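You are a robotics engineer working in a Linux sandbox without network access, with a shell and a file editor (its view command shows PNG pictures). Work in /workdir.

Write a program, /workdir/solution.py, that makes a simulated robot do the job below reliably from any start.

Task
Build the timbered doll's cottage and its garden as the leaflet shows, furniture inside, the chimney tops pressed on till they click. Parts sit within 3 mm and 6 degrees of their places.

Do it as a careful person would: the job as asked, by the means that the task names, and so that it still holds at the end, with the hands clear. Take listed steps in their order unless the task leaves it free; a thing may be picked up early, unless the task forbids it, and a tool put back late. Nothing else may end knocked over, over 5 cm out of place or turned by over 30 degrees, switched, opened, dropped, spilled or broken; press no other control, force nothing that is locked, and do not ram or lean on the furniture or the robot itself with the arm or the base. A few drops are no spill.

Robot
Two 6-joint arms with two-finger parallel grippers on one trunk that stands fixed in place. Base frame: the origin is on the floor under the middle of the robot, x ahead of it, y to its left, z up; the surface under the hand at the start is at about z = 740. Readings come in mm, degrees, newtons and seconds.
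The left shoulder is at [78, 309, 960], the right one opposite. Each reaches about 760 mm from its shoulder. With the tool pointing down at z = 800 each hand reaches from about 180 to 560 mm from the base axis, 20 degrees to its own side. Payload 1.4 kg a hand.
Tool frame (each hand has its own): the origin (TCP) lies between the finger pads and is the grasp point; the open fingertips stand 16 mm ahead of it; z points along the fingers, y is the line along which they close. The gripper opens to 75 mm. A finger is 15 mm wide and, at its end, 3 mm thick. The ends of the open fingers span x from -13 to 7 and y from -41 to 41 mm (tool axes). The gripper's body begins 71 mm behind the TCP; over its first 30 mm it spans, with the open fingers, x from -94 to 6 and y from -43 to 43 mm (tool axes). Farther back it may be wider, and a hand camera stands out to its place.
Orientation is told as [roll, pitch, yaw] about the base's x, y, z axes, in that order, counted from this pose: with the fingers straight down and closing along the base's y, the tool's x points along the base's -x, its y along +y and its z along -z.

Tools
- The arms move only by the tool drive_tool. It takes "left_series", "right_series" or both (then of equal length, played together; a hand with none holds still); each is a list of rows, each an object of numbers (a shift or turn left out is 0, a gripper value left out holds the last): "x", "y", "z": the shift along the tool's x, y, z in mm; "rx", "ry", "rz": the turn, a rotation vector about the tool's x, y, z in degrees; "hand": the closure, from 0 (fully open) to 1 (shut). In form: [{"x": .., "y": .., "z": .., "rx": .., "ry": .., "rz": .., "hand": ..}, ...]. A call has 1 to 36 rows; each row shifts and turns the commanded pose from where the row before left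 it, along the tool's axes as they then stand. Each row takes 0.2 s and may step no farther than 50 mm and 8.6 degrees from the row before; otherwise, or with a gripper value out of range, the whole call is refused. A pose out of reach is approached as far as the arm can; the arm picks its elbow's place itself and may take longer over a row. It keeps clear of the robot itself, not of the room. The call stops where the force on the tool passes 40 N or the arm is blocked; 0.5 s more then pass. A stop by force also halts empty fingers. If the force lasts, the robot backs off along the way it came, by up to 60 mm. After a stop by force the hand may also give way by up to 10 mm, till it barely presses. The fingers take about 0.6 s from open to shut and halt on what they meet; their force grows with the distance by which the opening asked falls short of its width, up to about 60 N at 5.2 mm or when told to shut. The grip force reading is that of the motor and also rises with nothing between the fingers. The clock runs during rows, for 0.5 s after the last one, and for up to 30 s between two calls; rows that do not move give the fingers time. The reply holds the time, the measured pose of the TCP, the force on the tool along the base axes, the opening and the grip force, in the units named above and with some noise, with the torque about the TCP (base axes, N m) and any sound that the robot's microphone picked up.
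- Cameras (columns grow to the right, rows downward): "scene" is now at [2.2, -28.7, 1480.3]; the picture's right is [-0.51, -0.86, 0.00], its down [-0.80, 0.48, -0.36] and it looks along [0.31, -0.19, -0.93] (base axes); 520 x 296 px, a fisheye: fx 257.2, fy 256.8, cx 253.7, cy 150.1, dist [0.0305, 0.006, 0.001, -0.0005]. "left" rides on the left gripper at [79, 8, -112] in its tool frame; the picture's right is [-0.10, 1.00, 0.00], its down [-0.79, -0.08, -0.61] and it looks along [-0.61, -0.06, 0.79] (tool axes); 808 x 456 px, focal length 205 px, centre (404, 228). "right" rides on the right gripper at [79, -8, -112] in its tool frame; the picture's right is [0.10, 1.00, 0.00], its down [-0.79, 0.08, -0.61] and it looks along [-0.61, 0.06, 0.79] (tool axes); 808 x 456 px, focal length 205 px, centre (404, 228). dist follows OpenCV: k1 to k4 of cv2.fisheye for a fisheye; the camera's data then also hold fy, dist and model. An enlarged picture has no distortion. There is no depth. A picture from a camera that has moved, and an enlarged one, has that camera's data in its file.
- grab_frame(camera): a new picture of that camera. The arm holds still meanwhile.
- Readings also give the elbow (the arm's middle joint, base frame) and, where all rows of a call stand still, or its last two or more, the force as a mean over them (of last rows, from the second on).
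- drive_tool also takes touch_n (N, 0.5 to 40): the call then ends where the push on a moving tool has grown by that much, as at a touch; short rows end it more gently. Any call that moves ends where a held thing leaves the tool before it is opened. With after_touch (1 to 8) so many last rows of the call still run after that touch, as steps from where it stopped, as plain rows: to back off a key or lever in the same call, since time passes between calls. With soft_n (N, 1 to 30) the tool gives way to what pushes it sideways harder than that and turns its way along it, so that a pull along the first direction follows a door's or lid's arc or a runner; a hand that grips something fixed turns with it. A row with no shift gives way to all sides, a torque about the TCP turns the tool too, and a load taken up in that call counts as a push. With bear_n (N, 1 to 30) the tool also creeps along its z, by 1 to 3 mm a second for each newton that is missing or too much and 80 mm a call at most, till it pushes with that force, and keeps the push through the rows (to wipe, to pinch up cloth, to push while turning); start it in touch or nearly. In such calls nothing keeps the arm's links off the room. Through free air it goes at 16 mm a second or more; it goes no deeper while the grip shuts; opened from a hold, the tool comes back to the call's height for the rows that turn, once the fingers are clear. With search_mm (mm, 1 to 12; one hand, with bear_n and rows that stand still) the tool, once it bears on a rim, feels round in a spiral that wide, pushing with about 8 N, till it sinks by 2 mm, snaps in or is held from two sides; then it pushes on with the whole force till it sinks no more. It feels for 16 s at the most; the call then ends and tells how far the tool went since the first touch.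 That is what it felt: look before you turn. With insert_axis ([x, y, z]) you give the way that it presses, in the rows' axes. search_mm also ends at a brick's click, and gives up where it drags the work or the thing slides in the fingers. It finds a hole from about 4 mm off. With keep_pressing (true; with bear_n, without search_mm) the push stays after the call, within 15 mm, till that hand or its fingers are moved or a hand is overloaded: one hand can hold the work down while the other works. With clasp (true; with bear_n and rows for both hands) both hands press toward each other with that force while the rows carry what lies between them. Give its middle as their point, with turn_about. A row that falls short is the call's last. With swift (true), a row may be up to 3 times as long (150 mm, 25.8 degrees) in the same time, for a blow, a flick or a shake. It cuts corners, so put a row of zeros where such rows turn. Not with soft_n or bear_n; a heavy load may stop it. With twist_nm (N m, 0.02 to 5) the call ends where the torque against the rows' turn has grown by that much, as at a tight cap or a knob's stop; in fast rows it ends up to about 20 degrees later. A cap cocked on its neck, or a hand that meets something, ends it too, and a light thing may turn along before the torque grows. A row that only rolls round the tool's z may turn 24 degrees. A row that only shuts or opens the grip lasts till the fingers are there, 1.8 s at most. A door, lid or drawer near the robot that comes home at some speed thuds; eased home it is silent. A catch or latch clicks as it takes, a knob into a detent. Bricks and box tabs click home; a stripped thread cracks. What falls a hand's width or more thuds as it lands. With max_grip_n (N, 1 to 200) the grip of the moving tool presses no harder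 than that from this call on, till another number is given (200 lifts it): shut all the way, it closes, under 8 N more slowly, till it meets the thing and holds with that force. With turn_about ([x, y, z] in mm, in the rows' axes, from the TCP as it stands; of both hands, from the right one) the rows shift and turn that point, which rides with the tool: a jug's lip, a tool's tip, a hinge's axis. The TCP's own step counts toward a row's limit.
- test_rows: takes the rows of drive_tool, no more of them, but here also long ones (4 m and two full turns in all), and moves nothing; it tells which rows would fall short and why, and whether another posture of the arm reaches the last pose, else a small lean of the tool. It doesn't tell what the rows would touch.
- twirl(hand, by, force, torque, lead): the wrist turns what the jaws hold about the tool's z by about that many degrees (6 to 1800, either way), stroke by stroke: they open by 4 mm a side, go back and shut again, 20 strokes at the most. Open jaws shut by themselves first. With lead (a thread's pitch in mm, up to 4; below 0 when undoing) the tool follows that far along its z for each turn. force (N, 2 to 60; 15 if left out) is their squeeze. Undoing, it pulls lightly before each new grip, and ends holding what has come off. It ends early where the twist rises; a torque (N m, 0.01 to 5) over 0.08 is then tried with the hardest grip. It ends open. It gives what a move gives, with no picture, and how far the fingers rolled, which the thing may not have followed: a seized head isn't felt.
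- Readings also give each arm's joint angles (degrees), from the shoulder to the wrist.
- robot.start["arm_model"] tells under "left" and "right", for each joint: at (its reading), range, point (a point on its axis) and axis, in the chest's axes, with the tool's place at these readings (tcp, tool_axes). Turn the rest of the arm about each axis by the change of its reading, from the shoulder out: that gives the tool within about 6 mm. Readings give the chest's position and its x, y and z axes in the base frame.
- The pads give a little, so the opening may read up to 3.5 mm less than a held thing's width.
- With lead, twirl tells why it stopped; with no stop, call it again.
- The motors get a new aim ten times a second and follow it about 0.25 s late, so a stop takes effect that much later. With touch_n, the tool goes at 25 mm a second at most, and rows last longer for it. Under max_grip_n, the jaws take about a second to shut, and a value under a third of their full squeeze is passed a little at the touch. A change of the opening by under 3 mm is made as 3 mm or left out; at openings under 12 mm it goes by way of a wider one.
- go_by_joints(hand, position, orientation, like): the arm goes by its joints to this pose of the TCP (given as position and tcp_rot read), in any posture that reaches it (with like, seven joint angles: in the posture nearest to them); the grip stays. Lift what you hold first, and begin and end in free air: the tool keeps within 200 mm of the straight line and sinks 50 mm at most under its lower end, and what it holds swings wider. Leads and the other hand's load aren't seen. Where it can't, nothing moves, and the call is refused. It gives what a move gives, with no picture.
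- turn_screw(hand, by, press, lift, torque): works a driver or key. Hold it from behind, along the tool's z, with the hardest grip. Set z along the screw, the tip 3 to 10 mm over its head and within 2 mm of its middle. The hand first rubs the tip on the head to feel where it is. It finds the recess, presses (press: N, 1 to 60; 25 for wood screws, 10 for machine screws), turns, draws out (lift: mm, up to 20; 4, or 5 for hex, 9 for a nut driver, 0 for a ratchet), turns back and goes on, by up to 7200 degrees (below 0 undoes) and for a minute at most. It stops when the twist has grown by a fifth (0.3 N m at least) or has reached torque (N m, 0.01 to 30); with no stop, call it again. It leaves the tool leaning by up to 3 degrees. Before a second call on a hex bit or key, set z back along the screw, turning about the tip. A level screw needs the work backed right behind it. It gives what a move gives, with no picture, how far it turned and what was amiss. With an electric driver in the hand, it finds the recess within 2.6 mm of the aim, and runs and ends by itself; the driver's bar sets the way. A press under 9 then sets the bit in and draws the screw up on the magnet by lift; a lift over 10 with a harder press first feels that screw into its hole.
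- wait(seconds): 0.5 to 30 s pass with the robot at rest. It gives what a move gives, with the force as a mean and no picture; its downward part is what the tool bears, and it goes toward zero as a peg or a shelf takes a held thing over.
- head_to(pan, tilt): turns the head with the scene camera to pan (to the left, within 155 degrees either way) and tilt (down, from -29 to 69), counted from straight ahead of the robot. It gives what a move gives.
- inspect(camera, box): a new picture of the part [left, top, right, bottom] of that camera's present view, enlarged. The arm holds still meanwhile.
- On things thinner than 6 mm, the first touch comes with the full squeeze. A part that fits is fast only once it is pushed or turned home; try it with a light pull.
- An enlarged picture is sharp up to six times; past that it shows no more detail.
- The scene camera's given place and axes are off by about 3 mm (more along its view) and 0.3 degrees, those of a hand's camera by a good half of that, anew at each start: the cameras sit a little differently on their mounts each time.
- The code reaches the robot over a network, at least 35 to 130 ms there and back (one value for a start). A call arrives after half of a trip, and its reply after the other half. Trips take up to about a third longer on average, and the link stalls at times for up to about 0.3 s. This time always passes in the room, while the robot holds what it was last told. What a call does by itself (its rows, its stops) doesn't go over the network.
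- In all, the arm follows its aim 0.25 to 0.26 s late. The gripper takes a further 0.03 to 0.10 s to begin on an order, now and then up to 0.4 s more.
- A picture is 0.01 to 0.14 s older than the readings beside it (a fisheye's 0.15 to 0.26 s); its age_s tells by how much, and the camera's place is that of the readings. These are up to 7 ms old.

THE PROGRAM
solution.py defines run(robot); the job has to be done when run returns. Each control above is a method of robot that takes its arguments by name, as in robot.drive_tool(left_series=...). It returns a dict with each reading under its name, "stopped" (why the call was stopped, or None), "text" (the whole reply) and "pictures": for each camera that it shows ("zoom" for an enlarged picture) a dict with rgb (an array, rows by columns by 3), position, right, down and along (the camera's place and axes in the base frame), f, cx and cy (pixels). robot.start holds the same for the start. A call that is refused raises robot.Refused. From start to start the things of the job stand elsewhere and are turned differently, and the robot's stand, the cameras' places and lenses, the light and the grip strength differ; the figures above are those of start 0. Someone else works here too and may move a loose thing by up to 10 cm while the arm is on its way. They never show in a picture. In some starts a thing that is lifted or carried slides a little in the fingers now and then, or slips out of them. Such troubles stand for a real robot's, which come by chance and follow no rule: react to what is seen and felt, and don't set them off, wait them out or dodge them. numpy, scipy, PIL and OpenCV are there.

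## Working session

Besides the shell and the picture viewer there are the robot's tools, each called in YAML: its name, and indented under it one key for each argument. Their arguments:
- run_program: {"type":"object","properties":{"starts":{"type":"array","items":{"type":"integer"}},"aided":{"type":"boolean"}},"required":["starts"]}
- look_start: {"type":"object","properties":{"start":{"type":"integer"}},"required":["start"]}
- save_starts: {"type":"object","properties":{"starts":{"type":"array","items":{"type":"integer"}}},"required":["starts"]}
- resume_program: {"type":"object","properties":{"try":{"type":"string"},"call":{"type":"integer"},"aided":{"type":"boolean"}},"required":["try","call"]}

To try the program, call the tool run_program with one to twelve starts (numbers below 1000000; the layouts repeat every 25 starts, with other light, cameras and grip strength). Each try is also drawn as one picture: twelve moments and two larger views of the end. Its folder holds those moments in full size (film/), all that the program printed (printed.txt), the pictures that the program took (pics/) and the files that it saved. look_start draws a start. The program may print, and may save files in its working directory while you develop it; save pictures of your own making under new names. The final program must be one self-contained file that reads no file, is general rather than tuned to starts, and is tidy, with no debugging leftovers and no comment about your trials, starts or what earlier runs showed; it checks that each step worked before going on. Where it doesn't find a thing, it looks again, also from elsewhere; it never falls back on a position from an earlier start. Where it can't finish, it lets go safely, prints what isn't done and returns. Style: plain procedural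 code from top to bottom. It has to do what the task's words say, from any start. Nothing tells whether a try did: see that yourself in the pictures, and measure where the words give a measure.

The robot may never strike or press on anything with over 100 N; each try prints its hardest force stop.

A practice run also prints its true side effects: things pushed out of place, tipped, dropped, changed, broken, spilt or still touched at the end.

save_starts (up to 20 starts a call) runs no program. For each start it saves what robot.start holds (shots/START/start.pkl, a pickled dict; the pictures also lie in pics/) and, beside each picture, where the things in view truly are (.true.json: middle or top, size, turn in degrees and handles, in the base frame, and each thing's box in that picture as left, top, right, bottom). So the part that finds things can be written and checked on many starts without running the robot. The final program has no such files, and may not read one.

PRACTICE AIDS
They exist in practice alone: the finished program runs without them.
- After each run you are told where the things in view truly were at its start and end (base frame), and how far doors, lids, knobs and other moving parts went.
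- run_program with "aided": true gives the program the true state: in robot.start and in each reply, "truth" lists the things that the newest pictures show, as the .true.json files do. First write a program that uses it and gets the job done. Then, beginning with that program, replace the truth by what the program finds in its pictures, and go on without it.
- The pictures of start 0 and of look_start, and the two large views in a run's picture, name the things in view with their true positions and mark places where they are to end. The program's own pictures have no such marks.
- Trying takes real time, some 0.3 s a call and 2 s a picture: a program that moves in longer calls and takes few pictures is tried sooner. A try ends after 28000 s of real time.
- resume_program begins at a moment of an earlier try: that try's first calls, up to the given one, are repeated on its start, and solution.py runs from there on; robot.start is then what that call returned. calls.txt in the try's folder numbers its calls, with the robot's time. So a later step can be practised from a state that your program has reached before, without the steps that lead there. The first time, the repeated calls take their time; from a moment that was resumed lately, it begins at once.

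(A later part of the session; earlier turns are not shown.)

```bash
cd /workdir && cat src/h_find.py
```

```text
# ---------------------------------------------------------------------------
# Finding parts: trying many poses against what the known things leave unexplained
# ---------------------------------------------------------------------------

ASPECTS = unit(np.c_[np.cos(2.39996 * np.arange(200)), np.sin(2.39996 * np.arange(200)),
                     np.tan(np.arcsin(np.linspace(-0.995, 0.995, 200)))])
TABLE_TOP = shape([block(TABLE_FRONT + 3, 500, -600, 600, -30, TABLE_Z, TABLE)], 999)
BACKDROP = shape([block(-3000, 3000, -3000, 3000, -60, -40, MASK)] + EASEL[:2], 999)


def tone(colours):
    """Brightness and two measures of hue."""
    colours = np.maximum(colours, 0)
    light = colours.mean(-1)
    red, green, blue = np.moveaxis(colours, -1, 0) / (light + 12)
    return np.stack([np.log(light + 12), red - blue, 2 * green - red - blue], -1).astype(np.float32)


def mismatch(seen, expected):
    """How badly tones agree; shade is forgiven more than hue."""
    d = seen - expected
    return np.log1p((d[..., 0] / np.where(d[..., 0] < 0, 0.5, 0.25)) ** 2 + (d[..., 1] / 0.11) ** 2 + (d[..., 2] / 0.11) ** 2)


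def weigh(view, bodies, scale):
    """Adds to a view its tones, how badly bodies explain them, and the depth of those, at scale pixels a cell."""
    pixels = np.mgrid[:view["size"][1]:scale, :view["size"][0]:scale][::-1].transpose(1, 2, 0).astype(float)
    bodies = bodies + view["masks"] + [(TABLE_TOP, np.eye(4)), (BACKDROP, np.eye(4))]
    depth, colour, normal = cast(bodies, view["T"][:3, 3], rays(view, pixels.reshape(-1, 2)))
    depth = np.where((colour[:, 0] > 0) & np.isfinite(depth), depth, 0).reshape(pixels.shape[:2]).astype(np.float32)
    seen, expected = tone(sample(view, pixels) / view["gain"]), tone(lit(colour, normal[:, 2:])).reshape(pixels.shape[:2] + (3,))
    miss = np.min([mismatch(seen, np.roll(expected, (a, b), (0, 1))) for a in (-1, 0, 1) for b in (-1, 0, 1)], 0)
    depth[cv2.erode(depth, np.ones((5, 5))) == 0] = 0
    depth[[0, -1]] = depth[:, [0, -1]] = 0
    return dict(view, scale=scale, evidence=np.dstack([seen, np.minimum(miss, 2.5), depth]),
                level=(normal[:, 2].reshape(depth.shape) > 0.5) & (depth > 0))


def aspects_of(kind):
    """For each of the directions: points of a kind that show from there, their colours and normals, and its area."""
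    if "aspects" not in kind:
        found, dice = [], np.random.default_rng(0)
        for direction in ASPECTS:
            across = unit(np.cross(direction, (0.01, 0.02, 1)))
            frame = np.array([across, np.cross(direction, across), direction])
            corners = kind["shape"]["points"] @ frame.T
            low, span = corners.min(0), np.ptp(corners, axis=0)
            spots = (low + span * np.c_[(np.mgrid[:20, :20].reshape(2, -1).T + dice.random((400, 2))) / 20, np.full(400, 0.5)]) @ frame
            origin = kind["middle"] + 3000 * direction
            depth, colour, normal = cast([(kind["shape"], np.eye(4))], origin, spots - origin)
            hits = np.flatnonzero(np.isfinite(depth))
            k = hits[np.linspace(0, len(hits) - 1, 110).astype(int)]
            found.append((origin + (spots - origin)[k] * depth[k, None], colour[k], normal[k],
                          span[0] * span[1] * len(hits) / 400))
        kind["aspects"] = [np.array(column, np.float32) for column in zip(*found)]
    return kind["aspects"]


def rests_of(kind, firmness=0.1):
    """The ways in which a kind of part lies on a flat top without tipping, as poses with its middle over the origin."""
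    planes, rests, marks = ConvexHull(kind["shape"]["points"]).equations, [], []
    heights = -(planes[:, :3] @ kind["middle"] + planes[:, 3])
    for normal, height in sorted(zip(planes[:, :3], heights), key=lambda face: face[1]):
        slant = planes[:, :3] @ normal
        margin = ((heights - height * slant) / np.sqrt(1.00001 - slant ** 2))[slant < 0.9999].min()
        rolls = not kind["turns"] and abs(normal[2]) < 0.5
        if margin > (0.1 if rolls else firmness) * height and all(mark @ normal < 0.98 for mark in marks):
            marks += [turn(Z, angle) @ normal for angle in kind["turns"] or range(0, 360, 10)]
            R = turn(np.cross(normal, -Z) + 1e-6 * X, angle_between(normal, -Z))
            rests.append(pose(height * Z - R @ kind["middle"], R))
    return np.array(rests)


def dropped(kind, poses, ground):
    """The poses moved up or down till they touch the ground."""
    points = spread_out(poses, kind["skin"][::1 + len(kind["skin"]) // 250])
    poses[:, 2, 3] += (ground.ravel()[cells_of(points)] - points[..., 2]).max(1)
    return poses


def support_for(kind, poses, views):
    """For each pose, how much better the views are explained with the part there, and over what area it shows."""
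    points, colours, normals, areas = aspects_of(kind)
    R, middles = poses[:, :3, :3].astype(np.float32), poses[:, :3, :3] @ kind["middle"] + poses[:, :3, 3]
    total, shown = np.zeros(len(poses)), np.zeros(len(poses))
    for view in views:
        aspect = (np.einsum("ijk,ij->ik", R, view["T"][:3, 3] - middles) @ ASPECTS.T).argmax(1)
        M = (inverse(view["T"]) @ poses).astype(np.float32)
        local = points[aspect] @ M[:, :3, :3].transpose(0, 2, 1) + M[:, None, :3, 3]
        rows, columns = view["evidence"].shape[:2]
        u, v = (np.clip((view["centre"][k] + view["f"] * local[..., k] / np.maximum(local[..., 2], 1)) / view["scale"] + 0.5,
                        0, last).astype(int) for k, last in enumerate((columns - 1, rows - 1)))
        seen = view["evidence"].reshape(-1, 5)[v * columns + u]
        expected = tone(lit(colours[aspect], normals[aspect] @ R[:, 2, :, None]))
        visible = (local[..., 2] < seen[..., 4] + 4) & (local[..., 2] > 20)
        total += ((seen[..., 3] - np.minimum(mismatch(seen[..., :3], expected), 2.5)) * visible).mean(1) * areas[aspect]
        shown += visible.mean(1) * areas[aspect]
    return total, shown


def exact_support(kind, T, view):
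    """Like support_for, for one pose in one view and from all of its cells."""
    corners = project(view, apply(T, kind["shape"]["points"]))[0] / view["scale"]
    (u0, v0), (u1, v1) = np.clip([corners.min(0), corners.max(0) + 1], 0, view["evidence"].shape[1::-1]).astype(int)
    pixels = np.mgrid[v0:v1, u0:u1][::-1].reshape(2, -1).T * float(view["scale"])
    depth, colour, normal = cast([(kind["shape"], T)], view["T"][:3, 3], rays(view, pixels))
    seen = view["evidence"][v0:v1, u0:u1].reshape(-1, 5)
    slant = np.linalg.norm(rays(view, pixels), axis=1)
    area = np.where(depth < seen[:, 4] + 4, depth * view["scale"] / view["f"], 0) ** 2 / slant
    return (seen[:, 3] - np.minimum(mismatch(seen[:, :3], tone(lit(colour, normal[:, 2:]))), 2.5)) @ area, area.sum()


def jostled(kind, poses, twists):
    """Poses shifted, and turned about the part's middle."""
    middles = poses[:, :3, :3] @ kind["middle"] + poses[:, :3, 3]
    moved = poses.copy()
    moved[:, :3, :3] = Rotation.from_rotvec(twists[:, 3:]).as_matrix() @ poses[:, :3, :3]
    moved[:, :3, 3] = middles + twists[:, :3] - moved[:, :3, :3] @ kind["middle"]
    return moved


def climb(poses, rate, vary):
    """Improves poses by trial, giving up the worse ones as it goes. Returns the best few and their rating."""
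    ratings = rate(poses)
    for count, step in ((150, 1), (100, 1), (70, 0.8), (50, 0.6), (36, 0.5), (26, 0.4), (20, 0.3), (16, 0.2), (12, 0.15), (12, 0.1)):
        best = np.argsort(-ratings)[:count]
        poses, ratings, tries = poses[best], ratings[best], 600 // count
        varied = vary(np.repeat(poses, tries, 0), step)
        rated = rate(varied).reshape(-1, tries)
        better = np.flatnonzero(rated.max(1) > ratings)
        poses[better], ratings[better] = varied[better * tries + rated.argmax(1)[better]], rated.max(1)[better]
    best = np.argsort(-ratings)
    return poses[best], ratings[best]


def guesses_in(kind, view, cells, dice):
    """Poses of a lying or standing part that put some spot of it where cells of a weighed view have that spot's colour."""
    points, colours, _, _ = aspects_of(kind)
    rests, count = np.r_[rests_of(kind), np.eye(4)[None]], 8000
    evidence = view["evidence"].reshape(-1, 5)
    cell = dice.choice(np.flatnonzero(cells), count)
    rest, spot = dice.integers(len(rests), size=count), dice.integers(points.shape[1], size=count)
    aspect = (rests[:, 2, :3] @ ASPECTS.T).argmax(1)[rest]
    best = np.argsort(mismatch(evidence[cell, :3], tone(lit(colours[aspect, spot], 1))) - evidence[cell, 3] + dice.random(count))[:2000]
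    poses = jostled(kind, rests[rest[best]], np.outer(dice.uniform(0, 2 * np.pi, len(best)), np.eye(6)[5]))
    anchors = np.einsum("ijk,ik->ij", poses[:, :3, :3], points[aspect, spot][best]) + poses[:, :3, 3]
    sight = rays(view, np.c_[np.divmod(cell[best], view["evidence"].shape[1])][:, ::-1] * view["scale"])
    origin = view["T"][:3, 3]
    poses[:, :3, 3] += origin + sight * (anchors[:, 2:] - origin[2]) / np.minimum(sight[:, 2:], -0.01) - anchors
    return poses


def guesses_around(kind, rest, middle, dice):
    """Poses of a part that lies in one way with its middle near a point."""
    twists = np.c_[dice.normal(middle, 1 + kind["size"] / 8, (700, 3)), np.zeros((700, 2)), dice.uniform(0, 2 * np.pi, 700)]
    return jostled(kind, np.tile(rest, (700, 1, 1)), twists)


def settle(name, guesses, views, ground, dice):
    """Improves guesses at how a kind of part rests on the ground. Returns the unlike ones as rating, name and pose."""
    kind = KINDS[name]
    level = np.concatenate([variants(kind, rest)[:, 2, :3] for rest in [*rests_of(kind), np.eye(4)]])

    def rate(trials):
        total, _ = support_for(kind, trials, views)
        tilt = 1 - (trials[:, 2, :3] @ level.T).max(1)
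        return total - np.abs(total) * np.minimum(0.5 * tilt, 0.2)

    def vary(trials, step):
        twists = dice.normal(0, step, (len(trials), 6)) * np.r_[[1.5 + kind["size"] / 12] * 3, 0.15, 0.15, 0.3]
        twists[:, 3:5] *= dice.random((len(trials), 1)) < 0.35
        return dropped(kind, jostled(kind, trials, twists), ground)

    poses, ratings = climb(dropped(kind, guesses, ground), rate, vary)
    return [(ratings[k], name, T) for k, T in enumerate(poses)
            if all(gap(T, same)[1] > 15 for better in poses[:k] for alike in look_alikes(kind, better) for same in variants(kind, alike))]


def oddities(view):
    """The unexplained patches of a weighed view, largest first: their areas, cells and points in space."""
    depth = view["evidence"][..., 4]
    odd = np.uint8((view["evidence"][..., 3] > 1.1) & view["level"])
    count, labels = cv2.connectedComponents(cv2.morphologyEx(odd, cv2.MORPH_OPEN, np.ones((3, 3))))
    patches = []
    for label in range(1, count):
        cells = labels == label
        area = ((depth[cells] * view["scale"] / view["f"]) ** 2).sum()
        if area > 70:
            points = view["T"][:3, 3] + rays(view, np.argwhere(cells)[:, ::-1] * view["scale"]) * depth[cells][:, None]
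            patches.append({"area": area, "cells": cells, "points": points})
    return sorted(patches, key=lambda patch: -patch["area"])


def fit_part(kind, views, bodies, T, cov, reaches=(8, 5, 3, 2), search=0):
    return fit(views, bodies + [(kind["shape"], T)], [len(bodies)], T, cov, reaches=reaches, search=search)


def fit_near(kind, views, bodies, T, cov=spread(2.5, 2)):
    """Like fit_part, for a part that may be farther from T than its edges are from each other."""
    tables, root, dice = [], np.linalg.cholesky(cov), np.random.default_rng(0)
    for view in views:
        edges = visible_edges(view, bodies + [(kind["shape"], T)], [len(bodies)], 4.0, 200)
        if len(edges["at"]) > 5:
            points = apply(T, edges["at"])
            g = edge_gradient(view, points, edges["normal"])
            J = np.c_[g, np.cross(points - apply(T, kind["middle"]), g)] @ root
            reach = int(np.clip(2.5 * np.linalg.norm(J, axis=1).mean(), 8, 70))
            quality = edge_response(view, edges, project(view, points)[0], reach)[1].astype(np.float32)
            tables.append((J, reach, cv2.GaussianBlur(quality, (21, 1), 1 + reach / 25)))

    def rate(trials):
        agreed = [quality[np.arange(len(J)), np.clip(trials @ J.T + reach + 0.5, 0, 2 * reach).astype(int)].sum(1) / np.sqrt(len(J))
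                  for J, reach, quality in tables]
        return sum(agreed) - 0.03 * (trials ** 2).sum(1)

    guesses = climb(dice.normal(0, 1, (3000, 6)), rate, lambda trials, step: trials + dice.normal(0, step / 4, trials.shape))[0]
    fits = [fit_part(kind, views, bodies, T, cov, (14, 8, 5, 3, 2)),
            fit_part(kind, views, bodies, jostled(kind, T[None], guesses[:1] @ root.T)[0], cov, (5, 3, 2))]
    return fits[int(fits[1][2] > fits[0][2] + 0.02)]


def fit_lying(kind, views, bodies, T, ground):
    """Fits a part that rests on the ground; if it is nearly flat, it is taken to be flat."""
    T, _, found = fit_part(kind, views, bodies, T, spread((3, 3, 1.5), (4, 4, 6)), (14, 8, 5, 3))
    ups = np.concatenate([variants(kind, rest)[:, 2, :3] for rest in [*rests_of(kind), np.eye(4)]])
    up = ups[(ups @ T[2, :3]).argmax()]
    if not kind["turns"]:
        up = np.r_[unit(T[2, :2]) * np.hypot(*up[:2]), up[2]]
    slant = angle_between(T[:3, :3] @ up, Z)
    flat = dropped(kind, turned(T, turn(np.cross(T[:3, :3] @ up, Z), slant), apply(T, kind["middle"]))[None], ground)[0]
    if slant < 6 and gap(flat, T)[0] < 5:
        flat, _, flat_found = fit_part(kind, views, bodies, flat, spread((3, 3, 0.15), (0.3, 0.3, 4)))
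        if flat_found > found - 0.05:
            return flat, flat_found
    return T, found


def look_alikes(kind, T):
    """T, and T turned end for end where that changes a kind but little."""
    if len(kind["turns"]) == 2:
        return [T]
    return [T, turned(T, turn(T[:3, 2] if kind["turns"] else T[:3, 0], 180), apply(T, kind["centre"]))]


def merit(kind, T, views, found):
    """How well a fit explains weighed views; 0 if it is not to be believed."""
    total, shown = np.sum([exact_support(kind, T, view) for view in views], 0)
    whole = np.mean([area_from(kind, T, view) for view in views])
    DEBUG("       %.0f q %.2f shown %.2f found %.2f" % (total, total / (shown + 1), shown / whole, found), T[:3, 3], T[2, :3], "%.0f" % yaw_of(T))
    return total * (0.5 + found) * (found > 0.4 and total > 0.5 * shown and shown > 0.5 * whole)


def best_fit(trials, views, bodies, ground):
    """Fits the best of some rated poses and their look-alikes; returns the merit, name and pose of the winner."""
    trials, results = sorted(trials, key=lambda trial: -trial[0]), [(0, None, None)]
    for rating, name, guess in trials[:2 + len(views)]:
        for T in look_alikes(KINDS[name], guess) if rating > 0.8 * trials[0][0] else ():
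            T, found = fit_lying(KINDS[name], views, bodies, T, ground)
            results.append((merit(KINDS[name], T, views, found) * (1 + 0.15 / len(views) ** 2 * (T[2, 2] > 0.85)), name, T))
    return max(results, key=lambda result: result[0])


def identify(job, view, patch, names, bodies):
    """Which of the kinds named explains a patch of a weighed view best, and how it lies; None for both if none does well."""
    view, ground, trials = dict(view, evidence=view["evidence"].copy()), ground_of(job), []
    elsewhere = cv2.dilate(np.uint8(patch["cells"]), np.ones((15, 15))) == 0
    view["evidence"][elsewhere & view["level"], 3] *= 0.4
    for name in names:
        areas = aspects_of(KINDS[name])[3]
        if np.median(areas) / 6 < patch["area"] < areas.max() * 4:
            trials += settle(name, guesses_in(KINDS[name], view, patch["cells"], job["dice"]), [view], ground, job["dice"])
    return best_fit(trials, [view], bodies, ground)[1:]


def missing_parts(job):
    return [part for part in job["parts"] if part["T"] is None and not part["hand"]]


def take_stock(job, hand, region, but=None):
    """Brings what is known of the loose parts in a region, but for one, up to date from where a hand's camera stands."""
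    overview, passed = look(job, hand, region), []
    if overview["found"] < 0.45:
        return
    scale = int(np.clip(overview["f"] / np.linalg.norm(overview["T"][:3, 3] - region.mean(0)) * 1.6, 2, 4))
    lying = [part for part in job["parts"] if part["T"] is not None and not part["hand"] and not part["done"]]
    view = weigh(overview, scenery(job, lying), scale)
    for part in lying:
        if part is not but and within(region, part["T"][:3, 3]) and is_gone(job, part, view):
            DEBUG("   gone", part["kind"], part["T"][:3, 3])
            DEBUG_view(overview, scenery(job, [part]), part, "gone")
            part["T"] = None
    for name, x, y, _, _ in HOLDERS:
        part, T = next((part for part in missing_parts(job) if part["kind"] == name), None), flat_pose(x, y)
        if part and within(region, T[:3, 3]) and all(gap(T, there)[0] > 10 for _, there in part_bodies(job)):
            part["T"] = T if edges_found(KINDS[name], overview, scenery(job), T) > 0.55 else None
    view = None
    while missing_parts(job):
        view = view or weigh(overview, scenery(job), scale)
        patches = [patch for patch in oddities(view) if within(region, patch["points"].mean(0))
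                   and all(np.linalg.norm(patch["points"].mean(0) - spot) > 8 for spot in passed)]
        if not patches:
            return
        points = patches[0]["points"]
        passed.append(points.mean(0))
        DEBUG("   patch %.0f" % patches[0]["area"], passed[-1])
        margin = 10 + 0.25 * np.ptp(points, axis=0).max()
        bodies = scenery(job)
        close = hand_picture(job, hand, box_corners(points.min(0) - [margin, margin, 0], points.max(0) + [margin, margin, 0]))
        close["T"] = overview["T"]
        exposure = np.median(sample(close, project(close, points)[0]) / (sample(overview, project(overview, points)[0]) + 1e-3))
        close = weigh(dict(close, gain=overview["gain"] * exposure), bodies, 4)
        patch = min(oddities(close), key=lambda patch: np.linalg.norm(patch["points"] - passed[-1], axis=1).min(), default=None)
        name, T = identify(job, close, patch, sorted({part["kind"] for part in missing_parts(job)}), bodies) if patch else (None, None)
        if name:
            part = min((part for part in missing_parts(job) if part["kind"] == name),
                       key=lambda part: np.linalg.norm(part["seen at"] - T[:3, 3]))
            part.update({"T": T, "seen at": T[:3, 3], "examined": False, "doubted": False})
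            DEBUG("   found", part["kind"], part["T"][:3, 3], part["T"][2, :3], "%.0f" % yaw_of(part["T"]))
            DEBUG_view(close, bodies, part, "found")
            view = None


def within(corners, point):
    return (point[:2] > corners.min(0)[:2]).all() and (point[:2] < corners.max(0)[:2]).all()


def corners_of(kind, T, margin=4.0):
    return apply(T, box_corners(kind["shape"]["low"].min(0) - margin, kind["shape"]["high"].max(0) + margin))


def spots_on(kind, T):
    """Some points on a part that are not near its lowest."""
    points = apply(T, kind["skin"])
    points = points[points[:, 2] > points[:, 2].min() + 2]
    return points[np.linspace(0, len(points) - 1, 24).astype(int)]


def area_from(kind, T, view):
    return aspects_of(kind)[3][(ASPECTS @ apply(inverse(T), view["T"][:3, 3])).argmax()]


def edges_found(kind, view, bodies, T):
    return fit_part(kind, [view], bodies, T, spread(1, 1), (3, 2))[2]


def is_there(kind, T, views, bodies, found):
    """Whether a fit is to be believed: most of its edges were found, or a fair share of them and its colours."""
    return found > 0.6 or found > 0.3 and sum(exact_support(kind, T, weigh(view, bodies, 6))[0] for view in views) > 0


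def is_gone(job, part, view):
    """Whether a view that was weighed without a part is better explained so, and lacks the part's edges."""
    kind, T = KINDS[part["kind"]], part["T"]
    total, shown = exact_support(kind, T, view)
    pixels = shown * (view["f"] / project(view, T[:3, 3])[1]) ** 2
    return (shown > 0.6 * area_from(kind, T, view) and pixels > 200 and total < -0.3 * shown
            and edges_found(kind, view, scenery(job, [part]), T) < 0.3)


def pose_from(job, part, views):
    """How a part lies near where it was thought to, judged from several views; None if it is not there."""
    kind, bodies, ground, dice = KINDS[part["kind"]], scenery(job, [part]), ground_of(job, [part]), job["dice"]
    views, middle = [weigh(view, bodies, 4) for view in views], apply(part["T"], kind["middle"])
    trials = [trial for rest in [*rests_of(kind), np.eye(4)]
              for trial in settle(part["kind"], guesses_around(kind, rest, middle, dice), views, ground, dice)[:1]]
    rating, _, T = best_fit(trials, views, bodies, ground)
    same, _, found = fit_near(kind, views, bodies, part["T"])
    return same if merit(kind, same, views, found) > 1.05 * rating else T


def examine(job, part):
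    """Finds a loose part anew from two sides, as one view can mislead."""
    kind, T, sides, views = KINDS[part["kind"]], part["T"], np.zeros((0, 3)), []
    hand = nearer_hand(job, T[1, 3])

    def dislike(directions):
        return 12 * (directions[:, 2] - 0.7) ** 2 + 7 * ((directions @ sides.T) ** 2).sum(1)

    park(job, other_hand(hand))
    for _ in range(2):
        if go_to_view(job, hand, spots_on(kind, T), dislike, subject=part):
            views.append(look(job, hand, corners_of(kind, T, 14)))
            sides = np.r_[sides, [unit((views[-1]["T"] - T)[:3, 3] * [1, 1, 0])]]
    part.update({"T": pose_from(job, part, views) if views else T, "examined": True, "seen at": T[:3, 3]})
    DEBUG("   examined", part["kind"], len(views), "lost" if part["T"] is None else gap(T, nearest_variant(kind, part["T"], T)))
    DEBUG_view(views, scenery(job, [part]), dict(part, T=T if part["T"] is None else part["T"]), "examined")
    if part["T"] is None:
        take_stock(job, hand, corners_of(kind, T, 120))


def nearer_hand(job, y):
    return "left" if y + job["kit"][1, 3] > -20 else "right"


def survey(job, wanted, near):
    """Looks over the table, beginning near a place, till the wanted parts are found; tells whether they were."""
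    for direction, back in (((0, 0, 1), 80), ((-0.5, 0.5, 1), 135), ((-0.5, -0.5, 1), 135), ((0.3, 0, 1), 135)):
        for y in sorted((390, 200, 0, -200, -390), key=lambda y: abs(y - near[1])):
            if all(part["T"] is not None for part in wanted):
                return True
            hand = nearer_hand(job, y)
            park(job, other_hand(hand))
            if go_to_view(job, hand, box_corners((-200, y - 80, 0), (-20, y + 80, 1)), from_direction(direction), UNSEEN):
                take_stock(job, hand, box_corners((-300, y - 130, 0), (back, y + 130, 1)))
    return all(part["T"] is not None for part in wanted)
```

```bash
cd /workdir && cat src/b_kit.py
```

```text
# ---------------------------------------------------------------------------
# The kit. Its frame lies on the mat under the middle of the cottage, x to the
# back, y to the left. A part's frame lies in the middle of its underside.
# ---------------------------------------------------------------------------

GRASS, PINE, STONE, OAK = (103, 130, 60), (178, 142, 92), (172, 161, 137), (91, 64, 43)
MAT, EARTH, BRASS, PLASTER = (139, 116, 92), (113, 92, 68), (155, 108, 32), (262, 248, 214)
BEAM, RED, GLASS, BRICK = (98, 71, 48), (180, 87, 65), (110, 130, 140), (183, 105, 75)
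SLATE, TILE, PINK, CLAY = (119, 119, 122), (188, 102, 74), (216, 151, 151), (203, 121, 79)
LEAF, BARK, CASK, BLUE = (90, 123, 67), (84, 58, 39), (150, 104, 64), (80, 96, 124)
WHITE, CAP, SOOT, STEEL = (225, 210, 184), (163, 150, 127), (58, 50, 42), (85, 85, 82)
TABLE, HOLLOW = (215, 203, 180), (110, 65, 42)
MASK = (-1, -1, -1)  # the colour of what pictures are not asked about

TABLE_Z, LAWN_Z, POST_Z = -9.0, 13.6, 71.6
LOFT_Z = POST_Z + 5
ROOF_Z = 71.6
STUB_Z = ROOF_Z + 69.4
CAP_Z = STUB_Z + 24
MAT_BOX = (-254.0, 65.7, -389.6, 389.6)
TABLE_FRONT = -290.0


def lathe(profile, colour):
    """A turned shape from pairs of radius and height. Where its cones meet, they show an edge only in outline."""
    cones = [cone(0, 0, a[0], b[0], a[1], b[1], colour) for a, b in zip(profile, profile[1:])]
    for lower, upper, (_, z) in zip(cones, cones[1:], profile[1:]):
        joints = [[edge for edge in piece["edges"] if edge[0][2] == edge[1][2] == z] for piece in (lower, upper)]
        for piece in (lower, upper):
            piece["edges"] = [edge for edge in piece["edges"] if not edge[0][2] == edge[1][2] == z]
        for a, b, *sides, _ in joints[0]:
            twin = min(joints[1], key=lambda edge: np.linalg.norm(edge[0] + edge[1] - a - b))
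            lower["edges"].append((a, b, *(min(pair, key=lambda side: abs(side[2])) for pair in (sides, twin[2:4])), True))
    return cones


def prism(outline, x0, x1, colour):
    return solid([(x, y, z) for x in (x0, x1) for y, z in outline], colour)


def painted(y0, y1, z0, z1, colour):
    return block(-2.1, 2.1, y0, y1, z0, z1, colour)


def foot(dx, dy, inset, height, colour):
    """The bevelled lower end of a part."""
    return solid([(a * (dx / 2 - less), b * (dy / 2 - less), z) for a in (-1, 1) for b in (-1, 1)
                  for less, z in ((inset, 0), (0, height))], colour)


def wall_solids(length, studs=(), sill=True):
    end = length / 2 - 3.5
    return ([box(0, 0, 4, length, 2, 57.6, PLASTER), foot(4, length, 1, 2, PLASTER), painted(-end, end, 52, 56, BEAM)]
            + [painted(-end, end, z, z + 4, BEAM) for z in (2, 16) if sill]
            + [painted(y - 1.9, y + 1.9, 6, 52, BEAM) for y in studs])


def gable_solids():
    return [prism([(-41, 8), (41, 8), (0, 49)], -2, 2, PLASTER), box(0, 0, 4, 60, 1, 8, PLASTER), foot(4, 60, 0.6, 1, PLASTER),
            painted(-14, 14, 30.8, 34, BEAM), painted(-37, 37, 8, 11.4, BEAM)]


def fence_solids():
    outline = [(-2.05, 10), (2.05, 10), (-2.05, 25.8), (2.05, 25.8), (0, 28.8)]
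    return ([box(0, 0, 4, 62, 1, 10, WHITE), foot(4, 62, 0.6, 1, WHITE), box(0, 0, 3, 60, 18.8, 21.3, WHITE)]
            + [prism([(7.03 * k + y, z) for y, z in outline], -2, 2, WHITE) for k in range(-4, 5)])


def loft_solids():
    solids = [box(0, 0, 96, 156, 0, 5, PINE), box(0, 0, 40, 5, 5, 29, PLASTER)] + frame(0, 33, 22, 38, 3, 3, 5, 8, BLUE)
    for y in (-70, 70):
        solids += [box(0, y + s * 3.95, 61.2, 3.1, 5, 13, OAK) for s in (-1, 1)]
        solids += [solid([(s * x, y + dy, z) for dy in (-5.5, 5.5)
                          for x, z in ((30.6, 5), (45, 5), (45, 7.5), (39.5, 13), (30.6, 13))], OAK) for s in (-1, 1)]
    return solids


def roof_solids():
    slabs = [solid([(s * x, y, z) for y in (-82, 82) for x, z in ((57.4, 2.4), (55, 0), (0, 59.6), (0, 54.8))], SLATE)
             for s in (-1, 1)]
    peg = [(a * w, b * w - 48, z) for a in (-1, 1) for b in (-1, 1) for w, z in ((5, 69.4), (5, 76), (3.8, 78))]
    return slabs + [box(0, 0, 8, 163.2, 55.6, 68, TILE), box(0, -48, 20, 22, 49.6, 69.4, BRICK), solid(peg, PINE)]


def chimney_solids():
    pegs = [cone(0, y, 2.5, r, z0, z1, PINE, 12) for y in (-10, 10) for r, z0, z1 in ((2.5, 24, 29.4), (1.5, 29.4, 31))]
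    return [box(0, 0, 20, 22, 0, 20, BRICK), box(0, 0, 22, 34, 20, 24, CAP)] + pegs


def post_solids():
    solids = []
    for sx in (-1, 1):
        for sy in (-1, 1):
            pieces = ((-2.5, 6, -2.5, 6), (-6, -2.5, 2.5, 6), (2.5, 6, -6, -2.5), (-6, -2.5, -6, -2.5))
            solids += [block(sx * (40 + a), sx * (40 + b), sy * (70 + c), sy * (70 + d), LAWN_Z, POST_Z, OAK)
                       for a, b, c, d in pieces]
            solids.append(disc(sx * 40, sy * 70, 2, POST_Z, POST_Z + 4, BRASS, 12))
        solids += [box(x, sx * 20, dx, dy, LAWN_Z, POST_Z, OAK)
                   for x, dx, dy in ((-44.25, 3.5, 12), (-40, 5, 5), (-35.75, 3.5, 12))]
    return solids


def garden_solids():
    z = LAWN_Z
    return ([box(-28, 0, 170, 250, 0, z - 0.1, GRASS), box(0, 0, 80, 140, z - 0.1, z, PINE),
             block(-112, -44, -11, 11, z - 0.1, z, STONE)]
            + frame(15, 28, 20, 44, 3, 3, z, z + 4, OAK) + frame(0, -41, 38, 18, 3, 3, z, z + 4, STONE)
            + [wall for y in (-52.1, 52.1) for wall in frame(-100, y, 4.6, 63.5, 3.7, 4.25, z, z + 7.9, STONE)]
            + ring(-36, -103, 10.9, 14.2, z, z + 4, STONE) + ring(-28, 106.2, 3.9, 8.4, z, z + 11.6, EARTH))


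def holder_solids(x, y, length, height):
    end = length / 2 + 7
    return ([box(x + s * 5.3, y, 5.8, 2 * end, 0, height, PINE) for s in (-1, 1)]
            + [box(x, y + s * (end - 3), 4.8, 6, 0, height, PINE) for s in (-1, 1)])


def kind(solids, faces, turns=(0, 180)):
    """A kind of part. Faces are what the pads may take: the axis they close along and a box.

    Turns are those about z that leave it the same; a turned part has none listed.
    """
    size = np.ptp(np.concatenate([s["points"] for s in solids]), axis=0).max()
    form = shape(solids, np.clip(size / 35, 0.6, 1.5))
    volumes = [ConvexHull(s["points"]).volume for s in solids]
    return {"shape": form, "skin": skin(solids, max(2.5, size / 25)), "size": size, "turns": turns, "grips": {},
            "centre": (form["points"].min(0) + form["points"].max(0)) / 2,
            "middle": np.average([s["points"].mean(0) for s in solids], 0, volumes),
            "faces": [(axis, np.reshape(b, (3, 2))) for axis, b in faces]}


def wall_kind(solids, length):
    return kind(solids, [(axis, (-2, 2, -length / 2, length / 2, 0, 57.6)) for axis in (0, 2)])


KINDS = {
    "stair": kind([block(-9, 9, 6 * k - 21, 21, 7 * k, 7 * k + 7, PINE) for k in range(7)],
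                  [(0, (-9, 9, -21, 21, 0, 49)), (1, (-9, 9, 15, 21, 42, 49)), (1, (-9, 9, -21, 21, 0, 7)),
                   (2, (-9, 9, 15, 21, 0, 49))], (0,)),
    "fireplace": kind([box(0, 0, 36, 16, 0, 22.5, BRICK), box(0, 0, 36.4, 16.4, 22.5, 26.3, OAK),
                       box(0, 0, 24, 16, 26.3, 46, BRICK), box(0, 0, 20, 16.2, 3.7, 19, SOOT)],
                      [(1, (-12, 12, -8, 8, 0, 46)), (0, (-12, 12, -8, 8, 26.3, 46)), (0, (-18, 18, -8, 8, 0, 26.3)),
                       (2, (-12, 12, -8, 8, 0, 46))]),
    "side wall": wall_kind(wall_solids(74, (-12, 12)), 74),
    "long wall": wall_kind(wall_solids(134, (-48, -24, 0, 24, 48)), 134),
    "door": wall_kind(wall_solids(34, sill=False) + [painted(-11, 11, 0, 46.1, RED)], 34),
    "window": wall_kind(wall_solids(44) + [painted(-8.4, 8.4, 26.6, 43, GLASS)], 44),
    "loft": kind(loft_solids(), [(1, (-20, 20, -2.5, 2.5, 5, 29)), (0, (-20, 20, -2.5, 2.5, 5, 29)),
                                 (2, (-48, 48, -60, 60, 0, 5))], (0,)),
    "cot": kind([block(-10, 10, -18, 15.6, 0, 8, OAK), block(-10, 10, 15.6, 18, 0, 17, OAK),
                 block(-6.8, 6.8, 7.4, 14.7, 8, 11.5, WHITE), block(-9.4, 9.4, -17.3, 6, 8, 11.7, PINK)],
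                [(0, (-10, 10, -18, 18, 0, 10)), (1, (-10, 10, -18, 18, 0, 8)), (1, (-10, 10, 15.6, 18, 10, 17)),
                 (2, (-9, 9, -17, 6, 0, 11.7))], (0,)),
    "gable": kind(gable_solids(), [(0, (-2, 2, -41, 41, 0, 49)), (1, (-2, 2, -30, 30, 0, 8)), (2, (-2, 2, -3, 3, 0, 49))]),
    "roof": kind(roof_solids(), [(0, (-4, 4, -37, 81, 56, 68)), (1, (-5, 5, -53, -43, 69.4, 76)),
                                 (1, (-10, 10, -59, -37, 52, 69.4)), (0, (-10, 10, -59, -37, 52, 69.4))], (0,)),
    "chimney": kind(chimney_solids(), [(0, (-11, 11, -17, 17, 10, 24)), (1, (-11, 11, -17, 17, 10, 24)),
                                       (0, (-10, 10, -11, 11, 0, 20)), (1, (-10, 10, -11, 11, 0, 20)),
                                       (2, (-10, 10, -6, 6, 0, 24))]),
    "pot": kind(lathe([(6, 0), (6, 2), (5.5, 3), (5.25, 12), (6, 13), (6, 15)], CLAY)
                + [disc(0, 0, 4, 15, 15.1, SOOT), disc(0, 0, 3.05, -0.05, 0, HOLLOW)],
                [(0, (-6, 6, -1, 1, 0, 15)), (2, (-6, 6, -6, 6, 0, 15))], ()),
    "barrel": kind(lathe([(9.3, 0), (10.6, 8.7), (10.6, 16.3), (9.3, 25)], CASK),
                   [(0, (-10.6, 10.6, -1, 1, 5, 20)), (2, (-9, 9, -9, 9, 0, 25))], ()),
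    "tree": kind(lathe([(1.9, 0), (3.5, 2.5), (3.5, 36.5)], BARK)
                 + lathe([(5, 36.5), (13.1, 41.5), (16.1, 53), (13.2, 64.5), (4.9, 70.6)], LEAF),
                 [(0, (-3.5, 3.5, -1, 1, 3, 36)), (0, (-16.1, 16.1, -1, 1, 48, 58))], ()),
    "fence": kind(fence_solids(), [(0, (-2, 2, -31, 31, 0, 27)), (1, (-2, 2, -31, 31, 1, 10)), (2, (-2, 2, -29, 29, 0, 28.8))]),
}

# The leaflet's steps in order: the kind of part, its place, and how deep it is sunk into what takes it.
STEPS = [
    ("stair", flat_pose(15, 28, LAWN_Z), 4), ("fireplace", flat_pose(0, -41, LAWN_Z), 4),
    ("long wall", flat_pose(40, 0, LAWN_Z), 58),
    ("side wall", flat_pose(0, -70, LAWN_Z, 90), 58), ("side wall", flat_pose(0, 70, LAWN_Z, 90), 58),
    ("door", flat_pose(-40, 0, LAWN_Z), 58),
    ("window", flat_pose(-40, -45, LAWN_Z), 58), ("window", flat_pose(-40, 45, LAWN_Z), 58),
    ("loft", flat_pose(0, 0, POST_Z), 4),
    ("cot", flat_pose(0, 33, LOFT_Z), 3),
    ("gable", flat_pose(0, 70, LOFT_Z, 90), 8), ("gable", flat_pose(0, -70, LOFT_Z, 90), 8),
    ("roof", flat_pose(0, 0, ROOF_Z), 6),
    ("chimney", flat_pose(0, -48, STUB_Z), 8.6),
    ("pot", flat_pose(0, -38, CAP_Z), 7), ("pot", flat_pose(0, -58, CAP_Z), 7),
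    ("barrel", flat_pose(-36, -103, LAWN_Z), 4), ("tree", flat_pose(-28, 106.2, LAWN_Z), 11.6),
    ("fence", flat_pose(-100, 52.1, LAWN_Z), 8), ("fence", flat_pose(-100, -52.1, LAWN_Z), 8),
]
BEARERS = {"cot": "loft", "gable": "loft", "chimney": "roof", "pot": "chimney"}

# The holders that are fixed to the mat: what they are made for, their place, the slot's length and depth.
HOLDERS = [("long wall", 33.6, 232, 134, 13), ("side wall", -70.4, 200, 74, 13), ("side wall", -18.4, 200, 74, 13),
           ("door", -18.4, 320, 34, 13), ("window", -70.4, 320, 44, 13), ("window", -122.4, 182, 44, 13),
           ("gable", -126.4, -215, 60, 7.8), ("gable", -74.4, -215, 60, 7.8),
           ("fence", -156.4, 55, 62, 9.8), ("fence", -156.4, -55, 62, 9.8)]

FIXED = ([(shape(solids), np.eye(4)) for solids in
          [garden_solids(), post_solids(), [block(*MAT_BOX, TABLE_Z, 0, MAT)],
           [box(-216.5, 45, 20, 20, 0, 14, PINE), disc(-216.5, 45, 4, 14, 14.1, OAK)]]
          + [holder_solids(*holder[1:]) for holder in HOLDERS]])


# ---------------------------------------------------------------------------
# The robot's own shape
# ---------------------------------------------------------------------------

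# Sections of a finger: z, its rear edge and its thickness. The front edge is straight.
FINGER = [(16, -5, 1.9), (8, -13, 3.2), (-4, -23.5, 5.2), (-16, -33.5, 8.5), (-30, -47.5, 14.5),
          (-42, -62, 19.5), (-52, -90, 23.5), (-62, -94, 23.5)]
FINGER_FRONT = 6.3


def finger_solids(side, colour, grow=0.0):
    sections = [[(x, side * y, z + grow) for x in (rear - grow, FINGER_FRONT + grow) for y in (-grow, thick + grow)]
                for z, rear, thick in FINGER]
    return [solid(a + b, colour) for a, b in zip(sections, sections[1:])] + [
        block(-94, FINGER_FRONT, 0, side * 24, -70, -62, colour)]


PALM = [block(-96, 7, -44, 44, -84, -61, MASK), disc(-44, 0, 31, -175, -84, MASK, 12),
        block(-96, -72, -16, 16, -105, -84, MASK), block(-15, 75, -14, 14, -126, -114, MASK),
        block(70, 102, -23, 23, -135, -102, MASK)]
LINKS = [block(-42, 42, -45, 45, 85, 309, MASK), block(-55, 55, -45, 45, -45, 292, MASK),
         block(-88, 35, -42, 42, -38, 106, MASK)]
WRIST = np.array([-44, 0, -166.3])

FINGER_SHAPES = [shape(finger_solids(side, STEEL)[:-1]) for side in (-1, 1)]
FINGER_MASKS = [shape(finger_solids(side, MASK, 0.7), 50) for side in (-1, 1)]
PALM_MASK, LINK_MASKS = shape(PALM, 50), [shape([link], 50) for link in LINKS]
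FINGER_SKIN = np.r_[skin(finger_solids(1, MASK)[:3], 2.5), skin(finger_solids(1, MASK)[3:], 7)]
PALM_SKIN, LINK_SKINS = skin(PALM, 16), [skin([link], 40) for link in LINKS]
HAND_CORNERS = np.array([[x, side * y, z, 1] for side in (-1, 1) for x, y, z in
                         ((6, 4, 16), (-5, 4, 16), (-94, 40, -58), (100, 22, -104), (-44, 45, -200))])
# What the robot keeps clear of itself: the hulls of the fingers, the palm, and the camera with some room.
FINGER_HULL = skin([solid(np.concatenate([piece["points"] for piece in finger_solids(1, MASK)]), MASK)], 9) + 0.01 * Y
HAND_HULL = np.r_[FINGER_HULL, FINGER_HULL * [1, -1, 1], skin(PALM[:-1] + [block(62, 110, -31, 31, -143, -94, MASK)], 18)]
HULL_OPENS = np.outer(np.sign(HAND_HULL[:, 1]) * (np.arange(len(HAND_HULL)) < 2 * len(FINGER_HULL)), Y / 2)
FINGER_SWEEP = np.concatenate([skin(finger_solids(1, MASK)[k:k + 2], spacing) for k, spacing in ((0, 3.5), (2, 7), (4, 11))])
FINGER_SWEEP[:, 1] += np.where(FINGER_SWEEP[:, 1] > 0.5, 3, 0.1)
FINGER_SWEEP = np.r_[FINGER_SWEEP, FINGER_SWEEP * [1, -1, 1]]
PALM_SWEEP = np.r_[PALM_SKIN, skin(PALM, 40) - 35 * Z]
HAND_OUTLINE = np.array([(x, side * y, z) for side in (-1, 1) for z in (16, 10, 4, -3, -10, -18, -27, -38, -50, -62)
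                         for x in np.linspace(np.interp(z, *np.array(FINGER)[::-1, :2].T), FINGER_FRONT, 3)
                         for y in (0.1, 6 + np.interp(z, *np.array(FINGER)[::-1, ::2].T))]
                        + [(x, y, z) for x, z in ((-96, -84), (-75, -175), (7, -84), (102, -102), (102, -135), (60, -114)) for y in (-20, 20)])

# Where the arms must not go: the table, the leaning leaflet behind the mat, and the room's right side.
# Parts may lie before the leaflet's ends, so only a hand that takes them may go there.
EASEL = [solid([(x, y, z) for y in (-half, half) for x, z in ((front, TABLE_Z), (240, 270), (400, 270), (400, TABLE_Z))], MASK)
         for half, front in ((170, 78), (290, 145), (290, 78))]
LEAFLET, AROUND_LEAFLET = shape(EASEL[:2], 999), shape(EASEL[2:], 999)
ROOM = shape([block(TABLE_FRONT, 900, -900, 900, -200, TABLE_Z, MASK), block(-900, 900, -900, -665, -200, 900, MASK)] + EASEL[:2], 999)
# The robot's platform, the mast of its head and the feet of its arms, in the base frame.
TRUNK, TRUNK_MASK = (shape([block(-300, 160 + more, -420, 420, 785, 856 + more, MASK), block(-300, 130, -420, 420, 500, 785, MASK),
                            block(-300, 40, -70, 70, 842, 1600, MASK)] + [disc(60, y, 48, 842, 985, MASK, 12) for y in (-300, 300)], 999)
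                     for more in (0, 12))
```

```bash
cd /workdir && cat dev/f9.py; timeout 500 python3 dev/f9.py runs/057_start52/job509.pkl 7; grep -n "window" runs/057_start52/log.txt | head -40
```

```text
"""f9.py JOBFILE index: why no leg"""
from lib import *
def tilt(T): return np.degrees(np.arccos(-T[2,2]))
job=pickle.load(open(sys.argv[1],'rb'))
for i in map(int,sys.argv[2:]):
    for p in job['parts'][:i]: p['T']=p['goal']
    part=job['parts'][i];kind=KINDS[part['kind']];grips=grips_of(kind);grounds=widened(ground_of(job,[part]));print(part['kind'],part['T'][:3,3],'up',part['T'][:3,2],len(grips['G']),job['kit'][:3,3])
    for h,arm in job['arms'].items():
        a=stances(arm,grips,variants(kind,part['T']),rise_at(part,part['T']),None,TAKING_SLANTS);b=stances(arm,grips,variants(kind,part['T']),rise_at(part,part['T']),grounds,TAKING_SLANTS)
        fits=[arm_fits(job,part,h,b['tool'][g]) for g in np.flatnonzero(np.isfinite(b['cost']))]
        c=stances(arm,grips,variants(kind,part['goal']),20);d=goal_stances(job,part,arm,grips,grounds);k=np.flatnonzero(np.isfinite(d['cost']))
        f2=[arm_fits(job,part,h,d['tool'][g]) for g in k]
        print(' ',h,'pick reach',np.isfinite(a['cost']).sum(),'room',np.isfinite(b['cost']).sum(),'fits',sum(fits),'| goal reach',np.isfinite(c['cost']).sum(),'room',len(k),'fits',sum(f2),'tilts',sorted({int(round(tilt(d['tool'][g]))) for g in k}))
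282: 441 window take left w4.0 tilt 50 lean 0 skew 0 total 11.1 at [-70. 320.   0.] then goal tilt 51 lean 12 cost 8.5 sunk 8
289: 453 window goal  tilt 51 lean 12 cost 8.6 sunk 8
317: 496 SAVED window clock 978 real 1138 cpu 166
318: 496 window take right w4.0 tilt 50 lean 0 skew 0 total 4.8 at [-122.  182.    0.] then goal tilt 50 lean 0 cost 2.9 sunk 58
325: 509 window NO LEG
327: 509 window table (put away)
329: 523    examined window 2 lost
341: 540 window take right w4.0 tilt 50 lean 0 skew 0 total 5.7 at [-122.  182.    0.] then goal tilt 50 lean 0 cost 4.0 sunk 25
344: 554    examined window 2 lost
350: 566    found window [-228.09  -52.46    4.04] [0.26 0.25 0.93] 169
352: 572    examined window 2 lost
371: 592 window take right w4.0 tilt 50 lean 0 skew 0 total 6.0 at [-122.  182.    0.] then goal tilt 50 lean 0 cost 3.9 sunk 25
374: 605    examined window 2 lost
415: 675    found window [-216.96  -51.9     0.74] [-0.01  0.06  1.  ] 169
418: 681    examined window 2 lost
437: 701 window take right w4.0 tilt 50 lean 0 skew 0 total 6.2 at [-122.  182.    0.] then goal tilt 50 lean 0 cost 4.1 sunk 25
440: 714    examined window 2 lost
480: 785    found window [-215.83  -49.2    -0.32] [ 0.03 -0.    1.  ] -11
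483: 791    examined window 2 lost
495: 808 window take left w4.0 tilt 60 lean 0 skew 0 total 6.5 at [-122.  182.    0.] then goal tilt 60 lean 0 cost 3.7 sunk 58
498: 820    examined window 2 lost
537: 888    found window [-215.19  -48.46   -0.72] [0.03 0.   1.  ] -11
540: 894    examined window 2 lost
554: 913 window take right w4.0 tilt 50 lean 0 skew 0 total 6.7 at [-122.  182.    0.] then goal tilt 50 lean 0 cost 3.7 sunk 58
557: 926    examined window 2 lost
593: 994    found window [-217.12  -51.68    0.66] [-0.01  0.06  1.  ] 169
595:1000    examined window 2 lost
606:1017 window take left w4.0 tilt 60 lean 0 skew 0 total 6.8 at [-122.  182.    0.] then goal tilt 60 lean 0 cost 4.8 sunk 25
608:1023 SAVED window clock 2082 real 2767 cpu 495
609:1023    examined window 0 (np.float64(0.0), np.float64(0.0))
610:1023 window take right w4.0 tilt 50 lean 0 skew 0 total 6.8 at [-122.  182.    0.] then goal tilt 50 lean 0 cost 3.9 sunk 25
616:1042    examined window 2 lost
659:1111    found window [-215.98  -48.9    -0.26] [ 0.02 -0.    1.  ] -11
661:1117    examined window 2 lost
675:1135 window take right w4.0 tilt 50 lean 0 skew 0 total 7.1 at [-122.  182.    0.] then goal tilt 50 lean 0 cost 4.0 sunk 25
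678:1148    examined window 2 lost
722:1220    found window [-215.92  -50.45   -0.06] [ 0.03 -0.03  1.  ] -11
725:1226    examined window 2 lost
738:1243 window take left w4.0 tilt 60 lean 0 skew 0 total 7.2 at [-122.  182.    0.] then goal tilt 60 lean 0 cost 4.8 sunk 25
741:1255    examined window 2 lostTraceback (most recent call last):
  File "/workdir/dev/f9.py", line 7, in <module>
    part=job['parts'][i];kind=KINDS[part['kind']];grips=grips_of(kind);grounds=widened(ground_of(job,[part]));print(part['kind'],part['T'][:3,3],'up',part['T'][:3,2],len(grips['G']),job['kit'][:3,3])
                                                                                                                                 ~~~~~~~~~^^^^^^
TypeError: 'NoneType' object is not subscriptable
```

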